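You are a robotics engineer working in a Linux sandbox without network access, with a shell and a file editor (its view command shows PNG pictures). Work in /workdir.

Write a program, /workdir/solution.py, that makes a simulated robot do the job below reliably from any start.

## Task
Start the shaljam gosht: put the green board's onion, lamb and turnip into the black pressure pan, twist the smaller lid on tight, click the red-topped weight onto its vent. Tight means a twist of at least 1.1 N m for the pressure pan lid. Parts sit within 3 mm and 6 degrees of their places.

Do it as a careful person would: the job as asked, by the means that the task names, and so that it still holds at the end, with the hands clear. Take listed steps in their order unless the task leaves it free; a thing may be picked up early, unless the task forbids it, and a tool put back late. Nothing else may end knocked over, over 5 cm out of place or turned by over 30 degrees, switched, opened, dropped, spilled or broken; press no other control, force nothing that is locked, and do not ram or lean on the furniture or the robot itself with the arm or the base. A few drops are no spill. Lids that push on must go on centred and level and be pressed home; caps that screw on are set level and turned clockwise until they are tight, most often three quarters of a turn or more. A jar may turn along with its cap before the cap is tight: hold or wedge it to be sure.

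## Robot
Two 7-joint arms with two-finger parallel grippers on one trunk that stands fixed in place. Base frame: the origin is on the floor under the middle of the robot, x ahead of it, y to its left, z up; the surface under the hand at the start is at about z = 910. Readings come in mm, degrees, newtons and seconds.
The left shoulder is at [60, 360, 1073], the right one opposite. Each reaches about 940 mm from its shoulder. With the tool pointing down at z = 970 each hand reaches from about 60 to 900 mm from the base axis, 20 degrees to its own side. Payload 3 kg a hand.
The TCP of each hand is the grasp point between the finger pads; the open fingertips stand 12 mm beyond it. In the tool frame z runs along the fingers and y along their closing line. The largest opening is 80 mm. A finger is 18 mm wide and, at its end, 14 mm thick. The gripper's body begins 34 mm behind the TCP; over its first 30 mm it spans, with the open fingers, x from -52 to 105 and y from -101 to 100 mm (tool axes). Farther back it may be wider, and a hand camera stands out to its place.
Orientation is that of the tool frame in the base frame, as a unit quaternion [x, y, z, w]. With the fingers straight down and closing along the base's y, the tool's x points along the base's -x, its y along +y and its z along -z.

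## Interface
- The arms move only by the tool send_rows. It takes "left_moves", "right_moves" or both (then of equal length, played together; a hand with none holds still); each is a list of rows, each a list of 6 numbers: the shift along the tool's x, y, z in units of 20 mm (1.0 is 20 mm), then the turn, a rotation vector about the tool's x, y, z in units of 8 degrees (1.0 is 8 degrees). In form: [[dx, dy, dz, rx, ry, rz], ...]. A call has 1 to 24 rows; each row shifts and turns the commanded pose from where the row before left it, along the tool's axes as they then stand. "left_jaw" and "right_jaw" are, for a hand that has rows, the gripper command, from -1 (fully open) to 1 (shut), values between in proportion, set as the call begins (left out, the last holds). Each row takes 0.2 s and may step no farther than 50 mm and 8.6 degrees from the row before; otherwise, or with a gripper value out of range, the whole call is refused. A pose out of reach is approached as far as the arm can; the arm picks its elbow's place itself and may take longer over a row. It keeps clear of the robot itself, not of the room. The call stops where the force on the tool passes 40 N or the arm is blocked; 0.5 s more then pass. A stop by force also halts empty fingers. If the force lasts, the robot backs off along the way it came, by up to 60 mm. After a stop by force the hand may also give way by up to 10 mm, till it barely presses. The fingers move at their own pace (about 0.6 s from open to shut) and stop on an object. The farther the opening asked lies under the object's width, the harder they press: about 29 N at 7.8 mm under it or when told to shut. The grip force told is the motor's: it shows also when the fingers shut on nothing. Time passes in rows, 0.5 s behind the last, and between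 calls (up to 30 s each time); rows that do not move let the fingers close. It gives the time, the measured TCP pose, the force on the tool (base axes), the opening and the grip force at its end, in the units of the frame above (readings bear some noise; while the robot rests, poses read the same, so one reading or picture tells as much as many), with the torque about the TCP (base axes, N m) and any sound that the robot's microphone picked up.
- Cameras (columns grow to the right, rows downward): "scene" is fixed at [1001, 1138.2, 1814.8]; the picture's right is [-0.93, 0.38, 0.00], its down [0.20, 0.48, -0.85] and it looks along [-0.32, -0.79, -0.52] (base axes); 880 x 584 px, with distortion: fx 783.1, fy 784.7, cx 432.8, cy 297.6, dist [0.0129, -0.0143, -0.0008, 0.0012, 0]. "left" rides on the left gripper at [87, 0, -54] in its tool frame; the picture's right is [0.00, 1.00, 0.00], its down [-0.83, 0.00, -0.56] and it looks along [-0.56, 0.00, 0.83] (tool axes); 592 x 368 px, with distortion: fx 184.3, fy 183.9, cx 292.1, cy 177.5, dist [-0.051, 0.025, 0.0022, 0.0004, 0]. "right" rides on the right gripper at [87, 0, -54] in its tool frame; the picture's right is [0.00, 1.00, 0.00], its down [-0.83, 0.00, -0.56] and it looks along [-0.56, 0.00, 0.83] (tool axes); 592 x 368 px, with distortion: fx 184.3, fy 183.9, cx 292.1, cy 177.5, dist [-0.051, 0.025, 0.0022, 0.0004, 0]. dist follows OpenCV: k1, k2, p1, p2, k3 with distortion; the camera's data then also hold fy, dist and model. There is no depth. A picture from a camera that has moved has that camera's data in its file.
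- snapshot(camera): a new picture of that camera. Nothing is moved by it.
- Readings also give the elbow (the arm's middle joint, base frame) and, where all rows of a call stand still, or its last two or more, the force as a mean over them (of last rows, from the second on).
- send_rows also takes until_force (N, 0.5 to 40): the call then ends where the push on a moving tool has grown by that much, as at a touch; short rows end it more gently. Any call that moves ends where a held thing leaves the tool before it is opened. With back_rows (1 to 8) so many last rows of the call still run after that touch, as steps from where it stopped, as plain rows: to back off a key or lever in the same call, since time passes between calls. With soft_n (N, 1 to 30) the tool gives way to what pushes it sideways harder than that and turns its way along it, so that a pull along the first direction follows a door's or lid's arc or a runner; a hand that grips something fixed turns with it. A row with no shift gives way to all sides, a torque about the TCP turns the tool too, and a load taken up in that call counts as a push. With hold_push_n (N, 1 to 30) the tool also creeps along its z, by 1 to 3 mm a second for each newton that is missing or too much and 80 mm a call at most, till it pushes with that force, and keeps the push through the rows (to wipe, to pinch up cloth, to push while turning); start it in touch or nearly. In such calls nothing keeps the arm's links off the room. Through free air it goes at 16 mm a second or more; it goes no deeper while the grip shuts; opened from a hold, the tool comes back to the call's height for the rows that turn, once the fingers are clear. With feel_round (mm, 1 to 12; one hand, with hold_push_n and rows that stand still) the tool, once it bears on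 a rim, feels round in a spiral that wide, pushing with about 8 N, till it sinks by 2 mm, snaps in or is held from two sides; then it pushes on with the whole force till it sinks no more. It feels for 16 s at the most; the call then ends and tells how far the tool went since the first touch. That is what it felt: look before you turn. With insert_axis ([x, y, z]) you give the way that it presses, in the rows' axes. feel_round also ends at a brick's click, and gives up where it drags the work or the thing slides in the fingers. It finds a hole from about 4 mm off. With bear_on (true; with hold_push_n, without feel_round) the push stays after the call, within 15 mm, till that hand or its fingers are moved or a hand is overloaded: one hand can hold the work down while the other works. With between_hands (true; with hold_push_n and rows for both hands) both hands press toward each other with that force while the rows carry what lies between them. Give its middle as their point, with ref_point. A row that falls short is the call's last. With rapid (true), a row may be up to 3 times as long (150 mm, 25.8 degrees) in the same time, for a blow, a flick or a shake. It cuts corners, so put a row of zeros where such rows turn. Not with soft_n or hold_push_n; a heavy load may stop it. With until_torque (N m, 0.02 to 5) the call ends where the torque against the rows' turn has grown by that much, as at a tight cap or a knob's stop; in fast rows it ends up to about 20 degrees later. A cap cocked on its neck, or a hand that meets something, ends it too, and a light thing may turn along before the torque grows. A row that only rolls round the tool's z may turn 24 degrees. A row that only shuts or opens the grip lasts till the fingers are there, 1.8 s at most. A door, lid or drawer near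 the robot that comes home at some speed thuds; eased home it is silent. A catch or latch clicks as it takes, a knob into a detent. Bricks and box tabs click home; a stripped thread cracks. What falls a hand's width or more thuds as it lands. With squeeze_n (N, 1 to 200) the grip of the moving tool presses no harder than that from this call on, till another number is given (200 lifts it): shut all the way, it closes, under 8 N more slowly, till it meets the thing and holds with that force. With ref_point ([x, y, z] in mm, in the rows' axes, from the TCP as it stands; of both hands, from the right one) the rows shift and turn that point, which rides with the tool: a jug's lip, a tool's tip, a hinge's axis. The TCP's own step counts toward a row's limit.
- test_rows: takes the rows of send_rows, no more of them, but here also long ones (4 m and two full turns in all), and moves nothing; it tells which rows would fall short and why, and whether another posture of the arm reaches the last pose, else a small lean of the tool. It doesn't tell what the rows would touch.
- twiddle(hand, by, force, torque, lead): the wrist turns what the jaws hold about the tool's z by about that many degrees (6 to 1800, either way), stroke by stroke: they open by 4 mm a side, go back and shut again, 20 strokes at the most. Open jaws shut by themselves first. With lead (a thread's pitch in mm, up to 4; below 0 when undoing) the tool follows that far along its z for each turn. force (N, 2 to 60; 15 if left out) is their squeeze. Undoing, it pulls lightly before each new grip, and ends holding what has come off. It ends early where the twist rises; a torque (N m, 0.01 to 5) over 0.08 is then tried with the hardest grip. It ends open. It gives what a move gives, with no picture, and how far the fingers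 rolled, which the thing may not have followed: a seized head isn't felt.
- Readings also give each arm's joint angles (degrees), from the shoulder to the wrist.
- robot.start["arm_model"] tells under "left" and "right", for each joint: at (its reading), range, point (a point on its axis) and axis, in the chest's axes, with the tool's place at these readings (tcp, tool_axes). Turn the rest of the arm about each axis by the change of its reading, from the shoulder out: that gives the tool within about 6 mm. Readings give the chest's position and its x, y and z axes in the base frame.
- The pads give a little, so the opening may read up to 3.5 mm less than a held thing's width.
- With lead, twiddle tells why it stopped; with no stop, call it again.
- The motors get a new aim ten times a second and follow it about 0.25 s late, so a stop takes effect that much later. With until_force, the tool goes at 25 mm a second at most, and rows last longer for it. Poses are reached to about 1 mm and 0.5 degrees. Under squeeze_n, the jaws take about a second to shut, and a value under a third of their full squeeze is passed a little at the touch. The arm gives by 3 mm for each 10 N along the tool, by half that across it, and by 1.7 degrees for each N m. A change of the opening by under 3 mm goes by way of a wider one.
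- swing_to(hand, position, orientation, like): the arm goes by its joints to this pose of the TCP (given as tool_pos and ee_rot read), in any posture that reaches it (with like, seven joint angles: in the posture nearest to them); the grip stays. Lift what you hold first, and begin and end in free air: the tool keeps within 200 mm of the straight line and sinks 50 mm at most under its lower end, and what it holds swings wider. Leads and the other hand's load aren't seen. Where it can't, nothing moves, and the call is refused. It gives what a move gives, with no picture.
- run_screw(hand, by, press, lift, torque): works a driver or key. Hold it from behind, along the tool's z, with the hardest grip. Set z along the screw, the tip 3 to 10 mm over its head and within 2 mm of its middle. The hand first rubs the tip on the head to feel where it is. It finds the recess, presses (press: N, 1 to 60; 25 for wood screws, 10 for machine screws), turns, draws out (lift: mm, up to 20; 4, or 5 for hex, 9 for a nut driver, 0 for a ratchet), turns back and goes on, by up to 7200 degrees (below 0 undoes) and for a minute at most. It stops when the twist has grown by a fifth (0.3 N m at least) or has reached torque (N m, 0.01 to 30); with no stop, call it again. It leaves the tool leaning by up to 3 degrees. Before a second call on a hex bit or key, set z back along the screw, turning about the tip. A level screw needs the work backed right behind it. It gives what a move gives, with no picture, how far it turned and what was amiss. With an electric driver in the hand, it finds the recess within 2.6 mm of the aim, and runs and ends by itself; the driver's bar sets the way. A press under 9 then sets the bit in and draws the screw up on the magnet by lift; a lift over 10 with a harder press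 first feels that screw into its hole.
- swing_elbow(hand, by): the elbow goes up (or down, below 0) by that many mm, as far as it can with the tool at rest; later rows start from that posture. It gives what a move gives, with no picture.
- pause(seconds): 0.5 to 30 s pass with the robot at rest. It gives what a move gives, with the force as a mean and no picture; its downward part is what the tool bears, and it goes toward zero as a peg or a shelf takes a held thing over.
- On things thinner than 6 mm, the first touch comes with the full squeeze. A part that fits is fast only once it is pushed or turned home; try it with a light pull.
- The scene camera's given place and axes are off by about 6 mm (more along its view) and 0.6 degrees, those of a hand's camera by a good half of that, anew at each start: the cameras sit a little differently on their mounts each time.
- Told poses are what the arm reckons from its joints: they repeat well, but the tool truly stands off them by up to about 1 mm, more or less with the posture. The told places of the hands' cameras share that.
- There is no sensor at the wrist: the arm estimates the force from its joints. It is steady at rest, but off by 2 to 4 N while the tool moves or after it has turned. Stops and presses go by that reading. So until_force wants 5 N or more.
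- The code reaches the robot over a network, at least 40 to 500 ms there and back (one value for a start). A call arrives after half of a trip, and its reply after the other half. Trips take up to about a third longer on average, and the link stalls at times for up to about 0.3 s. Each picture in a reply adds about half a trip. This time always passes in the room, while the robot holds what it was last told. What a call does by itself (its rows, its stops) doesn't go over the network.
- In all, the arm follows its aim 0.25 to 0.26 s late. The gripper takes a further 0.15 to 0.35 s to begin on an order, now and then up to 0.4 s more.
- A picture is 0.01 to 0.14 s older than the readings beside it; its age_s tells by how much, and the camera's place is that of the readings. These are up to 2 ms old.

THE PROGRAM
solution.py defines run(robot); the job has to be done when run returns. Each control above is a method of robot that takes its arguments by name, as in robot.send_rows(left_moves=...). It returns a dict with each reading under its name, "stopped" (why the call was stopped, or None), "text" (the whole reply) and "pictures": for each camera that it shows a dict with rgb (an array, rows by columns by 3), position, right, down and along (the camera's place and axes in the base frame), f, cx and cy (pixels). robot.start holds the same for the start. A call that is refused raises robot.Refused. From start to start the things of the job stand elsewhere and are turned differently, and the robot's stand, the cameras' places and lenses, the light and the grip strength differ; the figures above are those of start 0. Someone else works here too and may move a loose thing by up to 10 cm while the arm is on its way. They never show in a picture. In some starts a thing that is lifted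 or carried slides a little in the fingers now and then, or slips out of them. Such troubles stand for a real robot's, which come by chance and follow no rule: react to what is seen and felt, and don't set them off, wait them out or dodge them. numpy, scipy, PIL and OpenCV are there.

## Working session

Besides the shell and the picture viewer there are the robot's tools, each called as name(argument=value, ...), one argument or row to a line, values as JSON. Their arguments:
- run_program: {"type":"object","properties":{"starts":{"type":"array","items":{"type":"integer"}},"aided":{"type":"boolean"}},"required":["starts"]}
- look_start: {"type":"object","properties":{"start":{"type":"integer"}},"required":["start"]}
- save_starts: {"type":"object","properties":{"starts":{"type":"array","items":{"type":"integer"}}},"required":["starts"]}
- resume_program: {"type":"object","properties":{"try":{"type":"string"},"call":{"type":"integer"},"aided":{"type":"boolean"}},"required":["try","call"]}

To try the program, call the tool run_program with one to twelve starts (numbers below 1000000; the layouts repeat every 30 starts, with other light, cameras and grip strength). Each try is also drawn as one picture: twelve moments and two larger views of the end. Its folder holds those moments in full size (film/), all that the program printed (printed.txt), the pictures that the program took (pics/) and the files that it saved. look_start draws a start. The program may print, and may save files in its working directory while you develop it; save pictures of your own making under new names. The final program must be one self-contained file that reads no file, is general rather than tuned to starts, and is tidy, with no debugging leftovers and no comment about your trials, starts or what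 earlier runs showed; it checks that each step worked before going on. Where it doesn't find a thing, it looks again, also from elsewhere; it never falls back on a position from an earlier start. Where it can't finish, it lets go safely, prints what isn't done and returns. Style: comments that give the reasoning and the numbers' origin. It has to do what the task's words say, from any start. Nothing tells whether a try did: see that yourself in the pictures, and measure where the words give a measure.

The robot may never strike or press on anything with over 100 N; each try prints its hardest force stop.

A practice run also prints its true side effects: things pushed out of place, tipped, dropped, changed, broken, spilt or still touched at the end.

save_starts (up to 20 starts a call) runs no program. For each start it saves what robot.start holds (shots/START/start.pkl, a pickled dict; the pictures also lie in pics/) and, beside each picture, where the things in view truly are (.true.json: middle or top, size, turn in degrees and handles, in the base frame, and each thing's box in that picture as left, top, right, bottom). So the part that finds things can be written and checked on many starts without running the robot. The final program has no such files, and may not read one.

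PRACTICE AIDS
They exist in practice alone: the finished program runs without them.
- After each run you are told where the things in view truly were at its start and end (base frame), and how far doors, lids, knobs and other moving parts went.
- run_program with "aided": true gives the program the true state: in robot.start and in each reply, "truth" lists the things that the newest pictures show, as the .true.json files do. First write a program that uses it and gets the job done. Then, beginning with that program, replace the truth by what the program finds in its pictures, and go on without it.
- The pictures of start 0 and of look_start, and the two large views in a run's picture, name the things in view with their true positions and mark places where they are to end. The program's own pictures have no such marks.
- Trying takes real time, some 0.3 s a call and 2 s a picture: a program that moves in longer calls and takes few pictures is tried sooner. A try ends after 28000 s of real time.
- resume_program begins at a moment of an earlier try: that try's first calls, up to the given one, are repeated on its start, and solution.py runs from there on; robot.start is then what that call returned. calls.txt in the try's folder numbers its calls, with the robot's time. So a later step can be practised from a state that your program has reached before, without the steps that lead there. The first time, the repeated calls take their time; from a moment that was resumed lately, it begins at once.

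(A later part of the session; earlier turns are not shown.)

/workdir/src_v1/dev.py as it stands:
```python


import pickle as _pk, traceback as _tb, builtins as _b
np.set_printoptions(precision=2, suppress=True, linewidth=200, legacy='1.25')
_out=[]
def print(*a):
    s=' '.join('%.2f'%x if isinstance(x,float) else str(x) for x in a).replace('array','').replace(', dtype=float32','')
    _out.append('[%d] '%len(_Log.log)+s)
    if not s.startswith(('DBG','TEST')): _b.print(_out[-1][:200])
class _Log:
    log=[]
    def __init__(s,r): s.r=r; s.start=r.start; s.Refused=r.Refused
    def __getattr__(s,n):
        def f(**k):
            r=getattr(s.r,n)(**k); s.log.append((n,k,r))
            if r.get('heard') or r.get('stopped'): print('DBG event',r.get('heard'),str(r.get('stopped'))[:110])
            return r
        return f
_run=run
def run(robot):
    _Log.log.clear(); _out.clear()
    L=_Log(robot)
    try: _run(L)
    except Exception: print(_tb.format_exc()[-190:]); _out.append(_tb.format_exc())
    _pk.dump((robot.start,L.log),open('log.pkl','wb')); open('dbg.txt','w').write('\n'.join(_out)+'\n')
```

```bash
cd /workdir && cat mk.sh && wc -l src/*.py && cat src/a_head.py src/b_see.py
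```

```text
cd /workdir; cat src/a_head.py src/b_see.py src/c_move.py src/d_job.py > core.py; cat core.py src/dev.py $1 > solution.py; python -c "import solution"
  129 src/a_head.py
  400 src/b_see.py
  309 src/c_move.py
  471 src/d_job.py
   25 src/dev.py
 1334 total
"""Start the shaljam gosht: fill the pressure pan, twist its lid tight, click the weight on.

The left hand moves the food and then steadies the pan; the right hand works the lid and the
weight. Everything is found with the two hand cameras. Lengths are in mm and angles in degrees,
in the base frame. Sizes of things were measured on the things themselves.
"""
import contextlib
import itertools
from dataclasses import dataclass, replace

import cv2
import numpy as np
from scipy import ndimage
from scipy.optimize import differential_evolution, least_squares
from scipy.spatial.transform import Rotation

COUNTER = 910.0
WORKSPACE = ((200, -700), (1060, 600))  # the counter as far as the arms reach, and a lid's radius

BOARD_TOP, BOARD_SIZE = COUNTER + 9, (200, 280)
PAN_TOP, PAN_RADIUS = COUNTER + 95, 93.0        # over the lugs on its rim
EAR_TOP, EAR_REACH, EAR_WIDTH = COUNTER + 72, 122.0, 52.0   # the pan's two side handles
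LID_RADIUS = 99.0
LID_EDGE, LID_DOME, LID_TOP = 12.0, 25.0, 54.0  # heights over the lid's lower edge
LID_GRIP = 44.0                         # TCP height at which the fingertips just clear the dome
LID_SEAT = PAN_TOP - 11                 # the lid's lower edge when it is on the pan
BAR_LENGTH, BAR_WIDTH = 80.0, 21.0      # the lid's black grip
VENT_OFFSET = 55.0                      # square to the bar; a brass plug lies opposite
VENT_SEAT = LID_SEAT + 27               # the weight's underside when it is home
WEIGHT_WIDTH, WEIGHT_HEIGHT = 25.0, 33.0

CAMERA = np.array([87.0, 0.0, -54.0])   # in the tool frame
GENTLE, FIRM = 14.0, 200.0              # squeezes in N: raw lamb is soft; 200 lifts the limit
EMPTY = 12.0                            # jaws this close hold nothing: all things are over 20 wide
TIGHT = 1.1                             # N m, as the task asks


@dataclass
class Ring:
    """A level circular edge; its sign is +1 if the picture gets brighter outward."""
    z: float
    radius: float
    sign: int = -1
    blurred: tuple = ()     # (radius, sign) of the edges that show from afar, if they are others


PAN_RIM = Ring(PAN_TOP, 88.5, 1, ((86.0, 1), (PAN_RADIUS, -1)))     # a thin bright line
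LID_ON_COUNTER = Ring(COUNTER + LID_EDGE, LID_RADIUS)
LID_ON_PAN = Ring(LID_SEAT + LID_EDGE, LID_RADIUS)
# The bowl and the larger lid, each with its top, are only to be kept clear of.
BYSTANDERS = ((Ring(COUNTER + 68, 74.0), COUNTER + 68),
              (Ring(COUNTER + LID_EDGE, 117.0), COUNTER + 40))


class Mishap(Exception):
    """One attempt went wrong; the step may be tried again after a fresh look."""


class Failed(Exception):
    """A step cannot be finished."""


def unit(angle):
    angle = np.radians(angle)
    return np.stack([np.cos(angle), np.sin(angle)], -1)


def bearing(vector):
    return float(np.degrees(np.arctan2(vector[1], vector[0])))


def wrap(angle, period=360):
    return (angle + period / 2) % period - period / 2


def length(vectors):
    return np.linalg.norm(vectors, axis=-1)


def at_height(xy, z):
    xy = np.asarray(xy, float)[..., :2]
    return np.concatenate([xy, np.full(xy.shape[:-1] + (1,), z)], -1)


def corners(xs, ys, zs):
    return np.array(list(itertools.product(xs, ys, zs)), float)


def grid(low, high, step):
    """Places on a map whose rows run along x and whose columns run along y."""
    axes = [np.arange(a, b + step / 2, step) for a, b in zip(low, high)]
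    return np.stack(np.meshgrid(*axes, indexing="ij"), -1)


def grid_about(centre, half, step):
    return grid(centre[:2] - half, centre[:2] + half, step)


def blur(image, sigma):
    return cv2.GaussianBlur(image, (0, 0), sigma)


def vertex(before, peak, after):
    """Where a parabola through three samples peaks, in samples from the middle one."""
    return (before - after) / np.minimum(2 * (before - 2 * peak + after), -1e-9)


@dataclass
class Block:
    """An upright rounded box on the counter; with no half sizes it is a cylinder."""
    centre: np.ndarray
    top: float
    radius: float = 0.0
    half: tuple = (0.0, 0.0)
    yaw: float = 0.0
    wall: float = np.inf    # thickness, if it is hollow
    foot: float = -np.inf   # its underside, if it overhangs

    def gap(self, points):
        """Level distance from the block's side, below zero inside."""
        axes = unit([self.yaw, self.yaw + 90])
        out = np.abs((points[..., :2] - self.centre) @ axes.T) - self.half
        return length(np.maximum(out, 0)) + np.minimum(out.max(-1), 0) - self.radius

    def clearance(self, points):
        gap, z = self.gap(points), points[..., 2]
        return np.max([gap, -gap - self.wall, z - self.top, self.foot - z], 0)


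# ---------------------------------------------------------------- seeing

class View:
    """A hand camera's picture, with colours scaled so that the gripper's grey reads 1."""

    def __init__(self, picture, grey, mount):
        self.picture = picture
        self.rgb = (picture["rgb"] / grey).astype(np.float32)
        self.light = self.rgb.mean(2)
        # The offset keeps the grain in dark parts from counting as contrast.
        self.log = np.log(self.light + 0.13)
        self.matrix = np.array([[picture["f"], 0, picture["cx"]],
                                [0, picture.get("fy", picture["f"]), picture["cy"]], [0, 0, 1.0]])
        self.dist = np.array(picture.get("dist", np.zeros(5)), float)
        self.remount(mount)

    def remount(self, mount):
        """Correct the told place by a shift and a small turn, both in the camera's axes."""
        axes = np.array([self.picture[k] for k in ("right", "down", "along")], float)
        self.position = np.array(self.picture["position"], float) + mount[:3] @ axes
        self.axes = Rotation.from_rotvec(mount[3:], degrees=True).as_matrix() @ axes

    def project(self, points):
        local = (np.asarray(points, float) - self.position) @ self.axes.T
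        x, y = (np.clip(local[..., i] / np.maximum(local[..., 2], 1), -3, 3) for i in (0, 1))
        k1, k2, p1, p2, k3 = self.dist
        r2 = x * x + y * y
        gain = 1 + r2 * (k1 + r2 * (k2 + r2 * k3))
        bent = np.stack([x * gain + 2 * p1 * x * y + p2 * (r2 + 2 * x * x),
                         y * gain + 2 * p2 * x * y + p1 * (r2 + 2 * y * y)], -1)
        return bent * np.diag(self.matrix)[:2] + self.matrix[:2, 2]

    def rays(self, pixels):
        flat = cv2.undistortPointsIter(np.array(pixels, float).reshape(-1, 1, 2), self.matrix,
                                       self.dist, None, None, (3, 50, 1e-6)).reshape(-1, 2)
        return at_height(flat, 1.0) @ self.axes

    def on_plane(self, pixels, z):
        rays = self.rays(pixels)
        return self.position[:2] + rays[:, :2] * (z - self.position[2]) / rays[:, 2:]

    def sample(self, image, points):
        """The image's values at a 2-D array of points, and which of the points are in view."""
        u, v = np.moveaxis(self.project(points).astype(np.float32), -1, 0)
        # The fingertips begin 0.3 focal lengths under the optical axis.
        last_row = self.matrix[1, 2] + 0.26 * self.matrix[1, 1]
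        seen = (u > 1) & (u < image.shape[1] - 2) & (v > 1) & (v < last_row)
        return cv2.remap(image, u, v, cv2.INTER_LINEAR, borderMode=cv2.BORDER_REPLICATE), seen

    def colours(self, places, z):
        return self.sample(self.rgb, at_height(places, z))

    def hidden(self, places, z, block):
        """Which places at height z lie behind the block: their sight line passes through it."""
        slope = (self.position[:2] - places) / (self.position[2] - z)
        return np.any([block.gap(places + slope * (height - z)) < 3
                       for height in np.linspace(max(z, block.foot), block.top, 4)], 0)


# Colour classes go by ratios, which shade leaves alone. Green over red is about 1.6 on the board,
# 1.0 on onion and turnip, 0.5 on lamb and 0.35 on the weight's cap; the counter reads about 0.25.

def is_green(rgb):
    r, g, b = np.moveaxis(rgb, -1, 0)
    return (g > 1.3 * r) & (g > 1.25 * b) & (g > 0.3)


def creaminess(rgb):
    """Excess green, which warm or cold light leaves alone: 0.04 on floor and steel, 0.18 on food."""
    return 2 - (rgb[..., 0] + rgb[..., 2]) / (rgb[..., 1] + 1e-6)


def is_pale(rgb):
    r, g, b = np.moveaxis(rgb, -1, 0)
    return (r > 0.42) & (g > 0.85 * r) & (g < 1.25 * r) & ((creaminess(rgb) > 0.1) | (g > 1.35))


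def is_red(rgb):
    """The last test leaves out the cupboard's wood, which is yellower."""
    r, g, b = np.moveaxis(rgb, -1, 0)
    return (r > 0.25) & (g < 0.72 * r) & (b < 0.75 * r) & (g - b < 0.25 * (r - g))


def match_speckle(first, second, places, reach):
    """Pairs of map places at which two maps of the counter show the same 29-cell patch."""
    (a, usable_a), (b, usable_b) = first, second
    half, step = 14, places[1, 0, 0] - places[0, 0, 0]
    wide = half + reach
    usable = cv2.erode((usable_a & usable_b).astype(np.uint8), np.ones((2 * half + 1,) * 2))
    pairs = []
    for i, j in itertools.product(*(range(wide, n - wide, 10) for n in a.shape)):
        patch = a[i - half:i + half + 1, j - half:j + half + 1]
        if not usable[i, j] or np.abs(patch).max() > 0.25:  # strong edges belong to things
            continue
        fit = cv2.matchTemplate(b[i - wide:i + wide + 1, j - wide:j + wide + 1], patch,
                                cv2.TM_CCOEFF_NORMED)
        m, n = np.unravel_index(fit.argmax(), fit.shape)
        if fit[m, n] > 0.5 and 0 < min(m, n) and max(m, n) < 2 * reach:
            shift = np.array([m + vertex(*fit[m - 1:m + 2, n]), n + vertex(*fit[m, n - 1:n + 2])])
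            pairs.append((places[i, j], places[i, j] + (shift - reach) * step))
    return np.array(pairs)


def calibrate(views, places):
    """The camera's mounting error: the one that makes the counter's speckle agree in all views."""
    mount = np.zeros(6)
    for reach in (16, 4):  # map cells to search: first the whole error, then what is left of it
        maps = []
        for view in views:
            log, seen = view.sample(view.log, at_height(places, COUNTER))
            rgb = blur(view.colours(places, COUNTER)[0], 2)
            steep = length(places - view.position[:2]) < 1.25 * (view.position[2] - COUNTER)
            stone = (rgb.max(2) < 0.6) & ~is_green(rgb)
            maps.append((blur(log, 1) - blur(log, 4), seen & steep & stone))
        matches = []
        for (a, map_a), (b, map_b) in itertools.combinations(zip(views, maps), 2):
            pairs = match_speckle(map_a, map_b, places, reach)
            if len(pairs):
                points = at_height(pairs, COUNTER)
                matches.append((a, a.project(points[:, 0]), b, b.project(points[:, 1])))
        if sum(len(match[1]) for match in matches) < 40:
            return None

        def misfit(trial):
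            for view in views:
                view.remount(trial)
            gaps = [(a.on_plane(in_a, COUNTER) - b.on_plane(in_b, COUNTER)).ravel()
                    for a, in_a, b, in_b in matches]
            return np.concatenate(gaps + [trial / [10, 10, 10, 1, 1, 1]])

        mount = least_squares(misfit, mount, loss="soft_l1", f_scale=0.5).x
        mount = least_squares(misfit, mount, loss="cauchy", f_scale=0.4).x
        misfit(mount)
    return mount


def find_ring(views, ring, region=WORKSPACE):
    """The middle of the best match for the ring, and its score from 0 to 1.

    Only the gradient's direction counts, so that one glaring arc cannot outvote a whole ring.
    """
    step = 2.5
    places = grid(*region, step)
    offsets = grid_about(np.zeros(2), 130, step)
    radii = length(offsets) + 1e-9
    kernel = sum(sign * np.exp(-((radii - radius) / step) ** 2)
                 for radius, sign in ring.blurred or [(ring.radius, ring.sign)])
    kernel = (kernel / np.abs(kernel).sum()).astype(np.float32)
    votes, weight = 0, 0
    for view in views:
        log, seen = view.sample(view.log, at_height(places, ring.z))
        slope = np.stack(np.gradient(blur(log, 1)), -1)
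        slope *= (seen / (length(slope) + 0.03))[..., None]
        votes += sum(cv2.filter2D(slope[..., i], -1, kernel * offsets[..., i] / radii,
                                  borderType=cv2.BORDER_CONSTANT) for i in (0, 1))
        weight += cv2.filter2D(seen.astype(np.float32), -1, np.abs(kernel))
    score = votes / np.maximum(weight, min(len(views), 1.5))
    return places[np.unravel_index(score.argmax(), score.shape)], float(score.max())


def trace_edge(view, points, normals, reach):
    """How far along each normal the picture brightens most, and whether that is a clear edge."""
    step = 0.4
    offsets = np.arange(-reach, reach + step / 2, step)
    light, seen = view.sample(view.light, points[:, None] + normals[:, None] * offsets[:, None])
    slope = ndimage.gaussian_filter1d(light, 1.5, axis=1, order=1)
    best = slope[:, 1:-1].argmax(1) + 1
    before, peak, after = (slope[np.arange(len(best)), best + i] for i in (-1, 0, 1))
    clear = seen.all(1) & (peak > 0.008) & (peak >= np.maximum(before, after))
    return offsets[best] + step * np.clip(vertex(before, peak, after), -1, 1), clear


def fit_ring(view, ring, centre):
    """Refine a ring's middle; also returns its radius's error and the share of it that showed."""
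    spokes, radius = unit(np.arange(0, 360, 2)), ring.radius
    for reach in (7, 3):
        shift, clear = trace_edge(view, at_height(centre + radius * spokes, ring.z),
                                  at_height(ring.sign * spokes, 0), reach)
        if clear.sum() < 30:
            return centre, np.inf, 0.0
        edge = (centre + (radius + ring.sign * shift)[:, None] * spokes)[clear]
        fit = least_squares(lambda p: length(edge - p[:2]) - p[2], [*centre, radius],
                            loss="cauchy", f_scale=reach / 7)
        centre, radius = fit.x[:2], fit.x[2]
    return centre, abs(radius - ring.radius), (np.abs(fit.fun) < 1).sum() / len(spokes)


def ring_is_at(view, ring, place):
    """Whether a near, slanting view, which shows only part of a ring, still shows it in place."""
    centre, error, share = fit_ring(view, ring, place)
    print("DBG ring_is_at", ring.z, centre - place, error, share)
    return share > 0.2 and length(centre - place) < 7 and error < 5


def find_board(views):
    """The green rectangle of the board's size, or None."""
    step = 2.0
    places = grid(*WORKSPACE, step)
    green, looks = 0, 0
    for view in views:
        rgb, seen = view.colours(places, BOARD_TOP)
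        green, looks = green + (is_green(rgb) & seen), looks + seen
    labels, count = ndimage.label(ndimage.binary_opening(green > 0.5 * looks, np.ones((4, 4))))
    if not count:
        return None
    cells = places[labels == np.bincount(labels.ravel())[1:].argmax() + 1]
    centre, size, yaw = cv2.minAreaRect(cells.astype(np.float32))
    if np.abs(np.sort(size) - BOARD_SIZE).max() > 40:
        return None
    return Block(np.array(centre), BOARD_TOP, half=(size[0] / 2, size[1] / 2), yaw=yaw)


def find_ears(views, pan):
    """Bearing of the pan's left ear: where the outline of two ears fits the edges best."""
    side = np.linspace(PAN_RADIUS + 4, EAR_REACH - 4, 10)
    end = np.linspace(-20, 20, 10)
    outline = np.concatenate([np.c_[side, np.full(10, s * EAR_WIDTH / 2)] for s in (1, -1)]
                             + [np.c_[np.full(10, EAR_REACH), end]])
    normals = np.repeat([[0, 1], [0, -1], [1, 0]], 10, axis=0)
    angles = np.arange(0, 360, 0.5)
    axes = np.stack([unit(angles), unit(angles + 90)], 1)
    score = 0
    for view in views:
        (inside, seen), (outside, _) = (
            view.sample(view.log, at_height(pan + (outline + s * normals) @ axes, EAR_TOP - 3))
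            for s in (-1.5, 1.5))
        seen &= ~view.hidden(pan + outline @ axes, EAR_TOP, Block(pan, PAN_TOP, PAN_RADIUS + 2))
        contrast = (np.clip(outside - inside, -0.1, 0.1) * seen).reshape(-1, 3, 10)
        score += np.abs(contrast.mean(2)).sum(1)
    score = ndimage.gaussian_filter1d(score.reshape(2, -1).sum(0), 2, mode="wrap")
    return angles[score.argmax()]


def find_vent_bearing(view, centre, base):
    """Bearing of the vent from the lid's middle, seen from straight above; None if no bar shows."""
    angles = np.arange(0, 180, 2.0)
    along = np.r_[-34:-18:3, 19:35:3]
    spine = centre + unit(angles)[:, None] * along[:, None]
    darkness = view.sample(view.log, at_height(spine, base + LID_TOP))[0].mean(1)
    if np.median(darkness) - darkness.min() < 0.25:
        return None
    bar = angles[ndimage.gaussian_filter1d(darkness, 5, mode="wrap").argmin()]

    # The bar's two long edges give its direction to a fraction of a degree.
    along = np.tile(np.linspace(-32, 32, 33), 2)
    side = np.repeat([1.0, -1.0], 33)
    for reach in (6, 3):
        normals = side[:, None] * unit(bar + 90)
        edges = centre + along[:, None] * unit(bar) + normals * BAR_WIDTH / 2
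        shift, clear = trace_edge(view, at_height(edges, base + LID_TOP - 3),
                                  at_height(normals, 0), reach)
        if clear.sum() < 25:
            return None
        fit = least_squares(lambda p: (p[0] * along + p[1] + side * (p[2] - shift))[clear],
                            np.zeros(3), loss="soft_l1", f_scale=0.3)
        bar += np.degrees(fit.x[0])

    # The steel vent hardly shows on the steel lid, but the brass plug opposite it does.
    def brass(angle):
        patch = grid_about(centre + VENT_OFFSET * unit(angle), 10, 1)
        rgb = view.colours(patch, base + LID_DOME)[0]
        yellow = blur((rgb[..., 1] - rgb[..., 2]) / (rgb[..., 1] + rgb[..., 2] + 0.1), 1.5)
        return yellow[6:-6, 6:-6].max() - np.median(yellow)

    plug = max((bar + 90, bar - 90), key=brass)
    print("DBG brass %.2f %.2f" % (brass(plug), brass(plug + 180)))
    return wrap(plug + 180) if brass(plug) > 0.08 else None


def find_leaning_lid(views, low, high):
    """Grip point and angles (yaw, pitch, roll) of a lid that lies askew between two corners.

    A model of the bright disc with its dark bar is moved till it fits all views. None if it doesn't.
    """
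    spokes, along = unit(np.arange(0, 360, 10)), np.linspace(-34, 34, 12)
    bar = np.concatenate([corners(along, (-7, 7), (0,)), corners((-36, 36), along[::2] / 5, (0,))])
    beside = np.concatenate([corners(along, (-17, 17), (0,)), corners((-46, 46), along[::2] / 5, (0,))])
    model = np.concatenate([at_height(95 * spokes, LID_EDGE), at_height(103 * spokes, LID_EDGE),
                            at_height(beside, LID_TOP - 4), at_height(bar, LID_TOP - 4),
                            at_height(70 * spokes, LID_DOME)]) - [0, 0, LID_GRIP]

    def misfit(trials):
        turns = Rotation.from_euler("ZYX", trials[3:].T, degrees=True).as_matrix()
        points = trials[:3].T[:, None] + model @ turns.transpose(0, 2, 1)
        fit = 0
        for view in views:
            log, seen = view.sample(view.log, points)
            rim, outside, steel, black, dome = np.split(np.where(seen, log, np.nan), 5, axis=1)
            contrasts = np.clip([rim - outside, steel - black, dome + 0.7], -0.4, 0.4)
            fit += np.nan_to_num(contrasts).mean((0, 2)) / 0.4
        return -fit / len(views)

    bounds = [*zip(low, high), (COUNTER + 40, PAN_TOP + 60), (-30, 210), (-45, 45), (-45, 45)]
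    best = differential_evolution(misfit, bounds, strategy="randtobest1bin", popsize=80, maxiter=200,
                                  seed=1, polish=False, vectorized=True, updating="deferred")
    print("DBG leaning", best.x, best.fun, best.nit)
    return best.x if best.fun < -0.65 else None


@dataclass(eq=False)
class Lump:
    """A small pale or red thing on the counter."""
    cells: np.ndarray   # the places that it covers
    area: float
    rgb: np.ndarray

    @property
    def centre(self):
        return self.cells.mean(0)

    @property
    def red(self):
        return bool(is_red(self.rgb))

    @property
    def whiteness(self):
        return self.rgb[2] / self.rgb[1]

    @property
    def block(self):
        return Block(self.centre, BOARD_TOP + 28, 19)  # half the diagonal of a 27 mm cube

    def matches(self, rgb):
        return is_red(rgb) if self.red else is_pale(rgb)

    def shows_in(self, view):
        return self.matches(view.colours(grid_about(self.centre, 5, 1), COUNTER + 24)[0]).mean() > 0.5

    def width(self, angle):
        return np.ptp(self.cells @ unit(angle))

    def split(self):
        """Two pieces that touch make one lump, which is longer than a piece's 43 mm diagonal."""
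        offsets = self.cells - self.centre
        along = offsets @ np.linalg.svd(offsets, full_matrices=False)[2][0]
        if np.ptp(along) < 50:
            return [self]
        return [Lump(self.cells[half], self.area / 2, self.rgb) for half in (along < 0, along >= 0)]


def find_lumps(views, tall, has_colour):
    """Things of one colour, by carving: a place is filled only if nearly every view shows it so.

    That removes the lamps' glare, which wanders from view to view, and whatever lies below the
    counter. 19 mm over the counter the cut passes through pieces both on and off the board.
    """
    step, z = 2.0, COUNTER + 19
    places = grid(*WORKSPACE, step)
    looks, filled, colours = 0, 0, []
    for view in views:
        rgb, seen = view.colours(places, z)
        seen &= length(places - view.position[:2]) < 1.3 * (view.position[2] - z)
        for block in tall:
            seen &= ~view.hidden(places, z, block)
        mask = ndimage.binary_closing(has_colour(blur(rgb, 0.7)), iterations=2)
        looks, filled = looks + seen, filled + (ndimage.binary_dilation(mask) & seen)
        colours.append((view.colours(places, z + 8)[0], seen))
    solid = ndimage.binary_opening((looks >= 2) & (filled >= 0.8 * looks), np.ones((4, 4)))
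    labels, count = ndimage.label(solid)
    lumps = []
    for label in range(1, count + 1):
        cells = labels == label
        core = ndimage.binary_erosion(cells)
        rgb = np.median(np.concatenate([top[seen & core] for top, seen in colours]), 0)
        lumps.append(Lump(places[cells], cells.sum() * step ** 2, rgb))
    return lumps


def choose_cap(lumps):
    """The lump that is the weight's cap, or None. It is smaller than lamb and a purer red.

    Its area times its green over red is about 130 mm2; that of lamb is 250 and more.
    """
    def bulk(lump):
        return lump.area * lump.rgb[1] / lump.rgb[0]

    caps = [lump for lump in lumps if lump.red and lump.area > 90 and bulk(lump) < 280]
    return min(caps, key=bulk, default=None)


def outline(view, lump):
    """The lump as a close view from straight above shows it, or None if it is not there."""
    step = 0.8
    places = grid_about(lump.centre, 44, step)
    rgb = blur(view.colours(places, COUNTER + 28)[0], 0.8)
    mask = ndimage.binary_fill_holes(ndimage.binary_closing(lump.matches(rgb), iterations=3))
    # Glare or floor that adjoins the thing is cut off where the carved shape ends.
    carved = length(places[:, :, None] - lump.cells[::2]).min(2) < 3
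    for allowed in (mask, mask & carved):
        labels, _ = ndimage.label(ndimage.binary_opening(allowed, iterations=5))
        votes = np.bincount(labels[carved], minlength=2)[1:]
        if votes.max() * step ** 2 < 0.3 * lump.area:
            return None
        cells = places[labels == votes.argmax() + 1]
        area = len(cells) * step ** 2
        if area < 1200 and area > 0.95 * cv2.contourArea(cv2.convexHull(cells.astype(np.float32))):
            break
    return Lump(cells, area, lump.rgb)
```

```bash
cd /workdir && cat src/c_move.py
```

```text
# ---------------------------------------------------------------- moving

DOWN = Rotation.from_euler("y", 180, degrees=True)


@dataclass
class Pose:
    """A TCP pose. With all angles 0 the fingers point down, the camera on the robot's side.

    The pitch turns the tool about the jaws' closing line: at 34 the camera looks straight down,
    and below 0 the hand leans over toward its camera's side. The yaw is not wrapped, so that the
    wrist goes the way round that its joint allows.
    """
    position: np.ndarray
    yaw: float
    pitch: float = 0.0
    roll: float = 0.0

    @property
    def z(self):
        return self.position[2]

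    @property
    def angles(self):
        return np.array([self.yaw, self.pitch, self.roll])

    @property
    def rotation(self):
        return Rotation.from_euler("ZYX", self.angles, degrees=True) * DOWN

    def at(self, z):
        return replace(self, position=at_height(self.position, z))

    def shifted(self, shift):
        return replace(self, position=self.position + shift)

    def raised(self, by):
        return self.at(self.z + by)

    def backed(self, by):
        return self.shifted(self.rotation.apply([0, 0, -by]))

    def toward(self, other, share):
        return Pose(self.position + share * (other.position - self.position),
                    *(self.angles + share * (other.angles - self.angles)))

    def clearance(self, shape, blocks):
        points = self.position + self.rotation.apply(shape)
        return min(block.clearance(points).min() for block in blocks)


# The hand's outline in the tool frame: palm, its wider back, the box on its front, the camera.
BODY = np.concatenate([corners((-20, 20), np.linspace(-104, 104, 15), (-36, -70)),
                       corners((-31, 31), np.linspace(-104, 104, 9), (-105,)),
                       corners((-52,), (-16, 0, 16), (-51, -70, -88)),
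                       corners((78, 111), (-14, 14), (-66,)), corners((98,), (-14, 14), (-50,))])


def fingers(opening):
    """Fingertips and the knuckles, which stand 27 mm out from the pads, in the tool frame."""
    half = opening / 2
    one = np.concatenate([corners((-9, 0, 9), (half, half + 7, half + 14), (12,)),
                          corners((-11, 11), (half + 27,), (-22,))])
    return np.concatenate([one, one * [1, -1, 1]])


# The whole hand, opened as far as it is to let a small thing go.
HAND = np.concatenate([BODY, fingers(44), fingers(44) + [0, 0, -12]])


class Link:
    """The robot's controls, its newest readings and the sounds that it has heard."""

    def __init__(self, robot):
        self.robot, self.readings, self.sounds = robot, robot.start, ""

    def call(self, control, **arguments):
        try:
            reply = getattr(self.robot, control)(**arguments)
        except self.robot.Refused as refusal:
            raise Mishap(f"{control} was refused: {refusal}") from refusal
        if "left_tool_pos" in reply:
            self.readings = reply
        self.sounds += str(reply.get("heard") or "")
        return reply


class Arm:
    STILL = [0.0] * 6
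    # A stop by force takes effect 0.25 s late and the arm gives 0.3 mm per newton. At 10 mm a row
    # a hand that comes down on something unforeseen thus stays under 85 N.
    DESCENT = 10.0

    def __init__(self, link, side, clear):
        self.link, self.side = link, side
        self.clear = clear      # the TCP height at which the hand and its load pass over all things
        start = link.robot.start
        self.shoulder = np.add(start["chest position"], start["arm_model"][side]["point"][0])
        self.yaw = 0.0
        self.shut = False
        self.origin = None      # where the load was taken from
        self.mount = None       # the camera's mounting error, once it is known
        # The palm fills the picture's last rows and serves as a grey card.
        palm = start["pictures"][side]["rgb"][-6:, 250:340]
        self.grey = np.median(palm.reshape(-1, 3), 0)

    def reading(self, name):
        return np.array(self.link.readings[f"{self.side}_{name}"], float)

    @property
    def opening(self):
        return float(self.reading("opening"))

    @property
    def pose(self):
        turn = Rotation.from_quat(self.reading("ee_rot")) * DOWN.inv()
        yaw, pitch, roll = turn.as_euler("ZYX", degrees=True)
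        return Pose(self.reading("tool_pos"), self.yaw + wrap(yaw - self.yaw), pitch, roll)

    def yaw_range(self, place):
        """The yaws that the last joint (-209 to 119, mirrored on the left) allows, less 15."""
        heading = bearing(place[:2] - self.shoulder[:2])
        return heading + np.array([-194, 104] if self.side == "left" else [-104, 194])

    def strain(self, pose):
        """How far the wrist would lie outside the shell round the shoulder that it easily reaches.

        The wrist lies 207 mm behind the TCP and 88 mm to the side; the elbow's range keeps it
        between 213 and 719 mm from the shoulder.
        """
        axis = pose.rotation.apply([0, 0, 1])
        arm = pose.position - 207 * axis - self.shoulder
        span = np.hypot(length(np.cross(arm, axis)) - 88, arm @ axis)
        least, most = self.yaw_range(self.shoulder + arm)
        return max(0, span - 695, 225 - span, least - pose.yaw, pose.yaw - most)

    def rows(self, poses, step, descent=DESCENT, swing=7.5):
        """Rows that lead through the poses, by at most step mm and swing degrees each.

        They are shorter down among the things, and one stands still at each pose so that the
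        arm, which follows late, does not cut the corner.
        """
        rows, start, last = [], self.pose, self.pose
        for goal in poses:
            stride = step
            if min(start.z, goal.z) < self.clear - 3:
                stride = min(step, descent if goal.z < start.z else 2.5 * descent)
            turn = np.abs(goal.angles - start.angles)
            count = 1 + int(max(length(goal.position - start.position) / stride,
                                (length(turn[:2]) + turn[2]) / swing))
            for i in range(1, count + 1):
                pose = start.toward(goal, i / count)
                shift = last.rotation.inv().apply(pose.position - last.position)
                twist = (last.rotation.inv() * pose.rotation).as_rotvec(degrees=True)
                rows.append(np.r_[shift / 20, twist / 8].tolist())
                last = pose
            rows.append(self.STILL)
            start = goal
        return rows

    def send(self, rows, opening=None, **options):
        """Play rows; returns why they were stopped, or None."""
        if opening is not None:
            options[f"{self.side}_jaw"] = float(np.clip(1 - opening / 40, -1, 1))
            self.shut = opening == 0
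        for first in range(0, len(rows), 24):
            options[f"{self.side}_moves"] = rows[first:first + 24]
            wrist = self.reading("joint angles")[6]
            reply = self.link.call("send_rows", **options)
            # The last joint's travel tells which way round the hand went.
            rolled = self.reading("joint angles")[6] - wrist
            self.yaw += rolled if self.side == "left" else -rolled
            self.yaw = self.pose.yaw
            if reply["stopped"]:
                return reply["stopped"]
        return None

    def move(self, *poses, opening=None, step=45.0, within=10.0):
        """Go through free air."""
        stopped = self.send(self.rows(poses, step), opening)
        if stopped:
            raise Mishap(stopped)
        if length(self.pose.position - poses[-1].position) > within:
            raise Mishap(f"the {self.side} hand fell short of its aim")

    def travel(self, goal, **options):
        """Go to the pose by way of the clear height."""
        over = [pose.at(self.clear) for pose in (self.pose, goal) if pose.z < self.clear - 3]
        self.move(*over, goal, **options)

    def park(self):
        self.travel(Pose(at_height(self.shoulder[:2] * [1, 1.15] + [400, 0], COUNTER + 300), 0.0))

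    def settle(self, pose):
        """Take out the millimetre or two that a long move leaves."""
        for _ in range(3):
            if length(self.pose.position - pose.position) > 0.6:
                self.move(pose)

    def touch(self, pose, force, step=5.0):
        """Go slowly toward the pose until something pushes back; tells whether it did."""
        return self.send(self.rows([pose], step), until_force=force) is not None

    def press(self, force, **options):
        """Push straight down with this force, however the hand leans."""
        down = self.pose.rotation.inv().apply([0, 0, -1]).tolist()
        self.send([self.STILL] * 6, hold_push_n=force, insert_axis=down, **options)

    def reaches(self, *poses):
        rows = {f"{self.side}_moves": self.rows(poses, 150, 150, 30)}
        return "every row is in reach" in self.link.call("test_rows", **rows)["text"]

    def grip(self, squeeze):
        self.send([self.STILL], 0, squeeze_n=squeeze)

    def check_load(self, name):
        if self.opening < EMPTY:
            raise Mishap(f"{name} is not in the jaws")

    def release(self, play=12.0):
        self.origin = None
        if self.shut:
            self.send([self.STILL], self.opening + play, squeeze_n=FIRM)

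    def put_back(self):
        """Set the load, if there is one, down where it was taken from."""
        if self.origin and self.opening > EMPTY:
            self.travel(self.origin.raised(35), step=25)
            self.touch(self.origin, 8)

    def snapshot(self):
        picture = self.link.call("snapshot", camera=self.side)["pictures"][self.side]
        return View(picture, self.grey, np.zeros(6) if self.mount is None else self.mount)

    def look(self, place, z, yaw, pitch=20.0):
        """Take a picture with the camera over the place, at the nearest yaw that is in reach.

        At pitch 20 the part of the picture that the fingers leave free is centred on the place.
        """
        poses = [Pose(at_height(place, z), angle, pitch)
                 for angle in np.arange(*self.yaw_range(place), 5.0)]
        poses = [pose.shifted(-pose.rotation.apply(CAMERA)) for pose in poses]
        best = min(poses, key=lambda pose: 10 * self.strain(pose) + abs(pose.yaw - yaw))
        # The picture carries the camera's place, so falling a little short does no harm.
        self.travel(best, within=80)
        return self.snapshot()

    def views_over(self, ring, place, yaw):
        """Yield views from straight over a ring, each with its middle. A moved ring is followed."""
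        region, lost = (place - 270, place + 270), False
        for number, height in enumerate((235, 210, 270) * 2):
            if lost:    # look from higher up, and from another side each time
                view = self.look(place + 80 * unit(130 * number), ring.z + 350, yaw)
            else:
                view = self.look(place, ring.z + height, yaw)
            centre, error, share = fit_ring(view, ring, find_ring([view], ring, region)[0])
            print("DBG ring", ring.z, centre, error, share)
            lost = error > 3 or share < 0.4
            if not lost:
                place = centre
                if length(centre - view.position[:2]) < 20:
                    yield view, centre


def plan_grasps(arm, centre, width, heights, low, tall):
    """Grasps on a small thing, best first, as (pose, opening).

    width(angle) is the thing's width along a closing line. The narrowest line meets its flat
    faces, so it is preferred; the hand leans only where it would otherwise meet something tall.
    heights lists what the fingertips may come down to, the best first. Costs are in mm of width.
    """
    ground = Block(centre, BOARD_TOP, 500)
    options = []
    for yaw in np.arange(*arm.yaw_range(centre), 4.0):
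        across = width(yaw + 90)
        for pitch, tips in itertools.product((0, -12, 12, -24, 24, -34, 45), heights):
            depth = np.dot([12, 9], unit(abs(pitch)))   # of the fingertip's lowest corner
            pose = Pose(at_height(centre, tips + depth), yaw, pitch)
            room = pose.clearance(BODY, tall + low)
            if room < 4 or pose.clearance(BODY, [ground]) < 0 or arm.strain(pose) > 0:
                continue
            cost = (across + 0.12 * abs(pitch) + 2 * heights.index(tips) + 0.008 * abs(yaw)
                    + 0.4 * max(12 - room, 0))
            for play in (18, 10):
                gap = pose.clearance(fingers(across + play), tall + low)
                if gap > -6:    # a cube's faces lie 6 mm inside the circle that stands for it
                    crowding = 0.15 * (18 - play) + 3 * max(2.5 - gap, 0)
                    options.append((cost + crowding, pose, across + play))
    return [option[1:] for option in sorted(options, key=lambda option: option[0])]


def plan_drop(arm, pan, slot):
    """The lowest pose from which a piece can be let go at the slot without touching the pan.

    The palm is longer than the pan is wide and stops 8 mm over the rim, which leaves the piece a
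    fall of about 5 cm. For a far pan the hand leans toward the shoulder and stays a little higher.
    """
    wall, now = [Block(pan, PAN_TOP, PAN_RADIUS, wall=7)], arm.pose.yaw
    for place in (slot, (slot + pan) / 2, pan + 45 * unit(bearing(arm.shoulder[:2] - pan))):
        poses = [Pose(at_height(place, PAN_TOP - depth), yaw, pitch) for depth, yaw, pitch in
                 itertools.product((28, 20, 12, 4), np.arange(*arm.yaw_range(place), 10.0),
                                   (0, -10, 10, -20, 20, 30))]
        poses.sort(key=lambda pose: pose.z + 0.1 * abs(pose.yaw - now) + 0.3 * abs(pose.pitch))
        for pose in poses:
            if not arm.strain(pose.at(arm.clear)) and pose.clearance(HAND, wall) >= 7:
                return pose
    raise Failed("the pan is out of reach")
```

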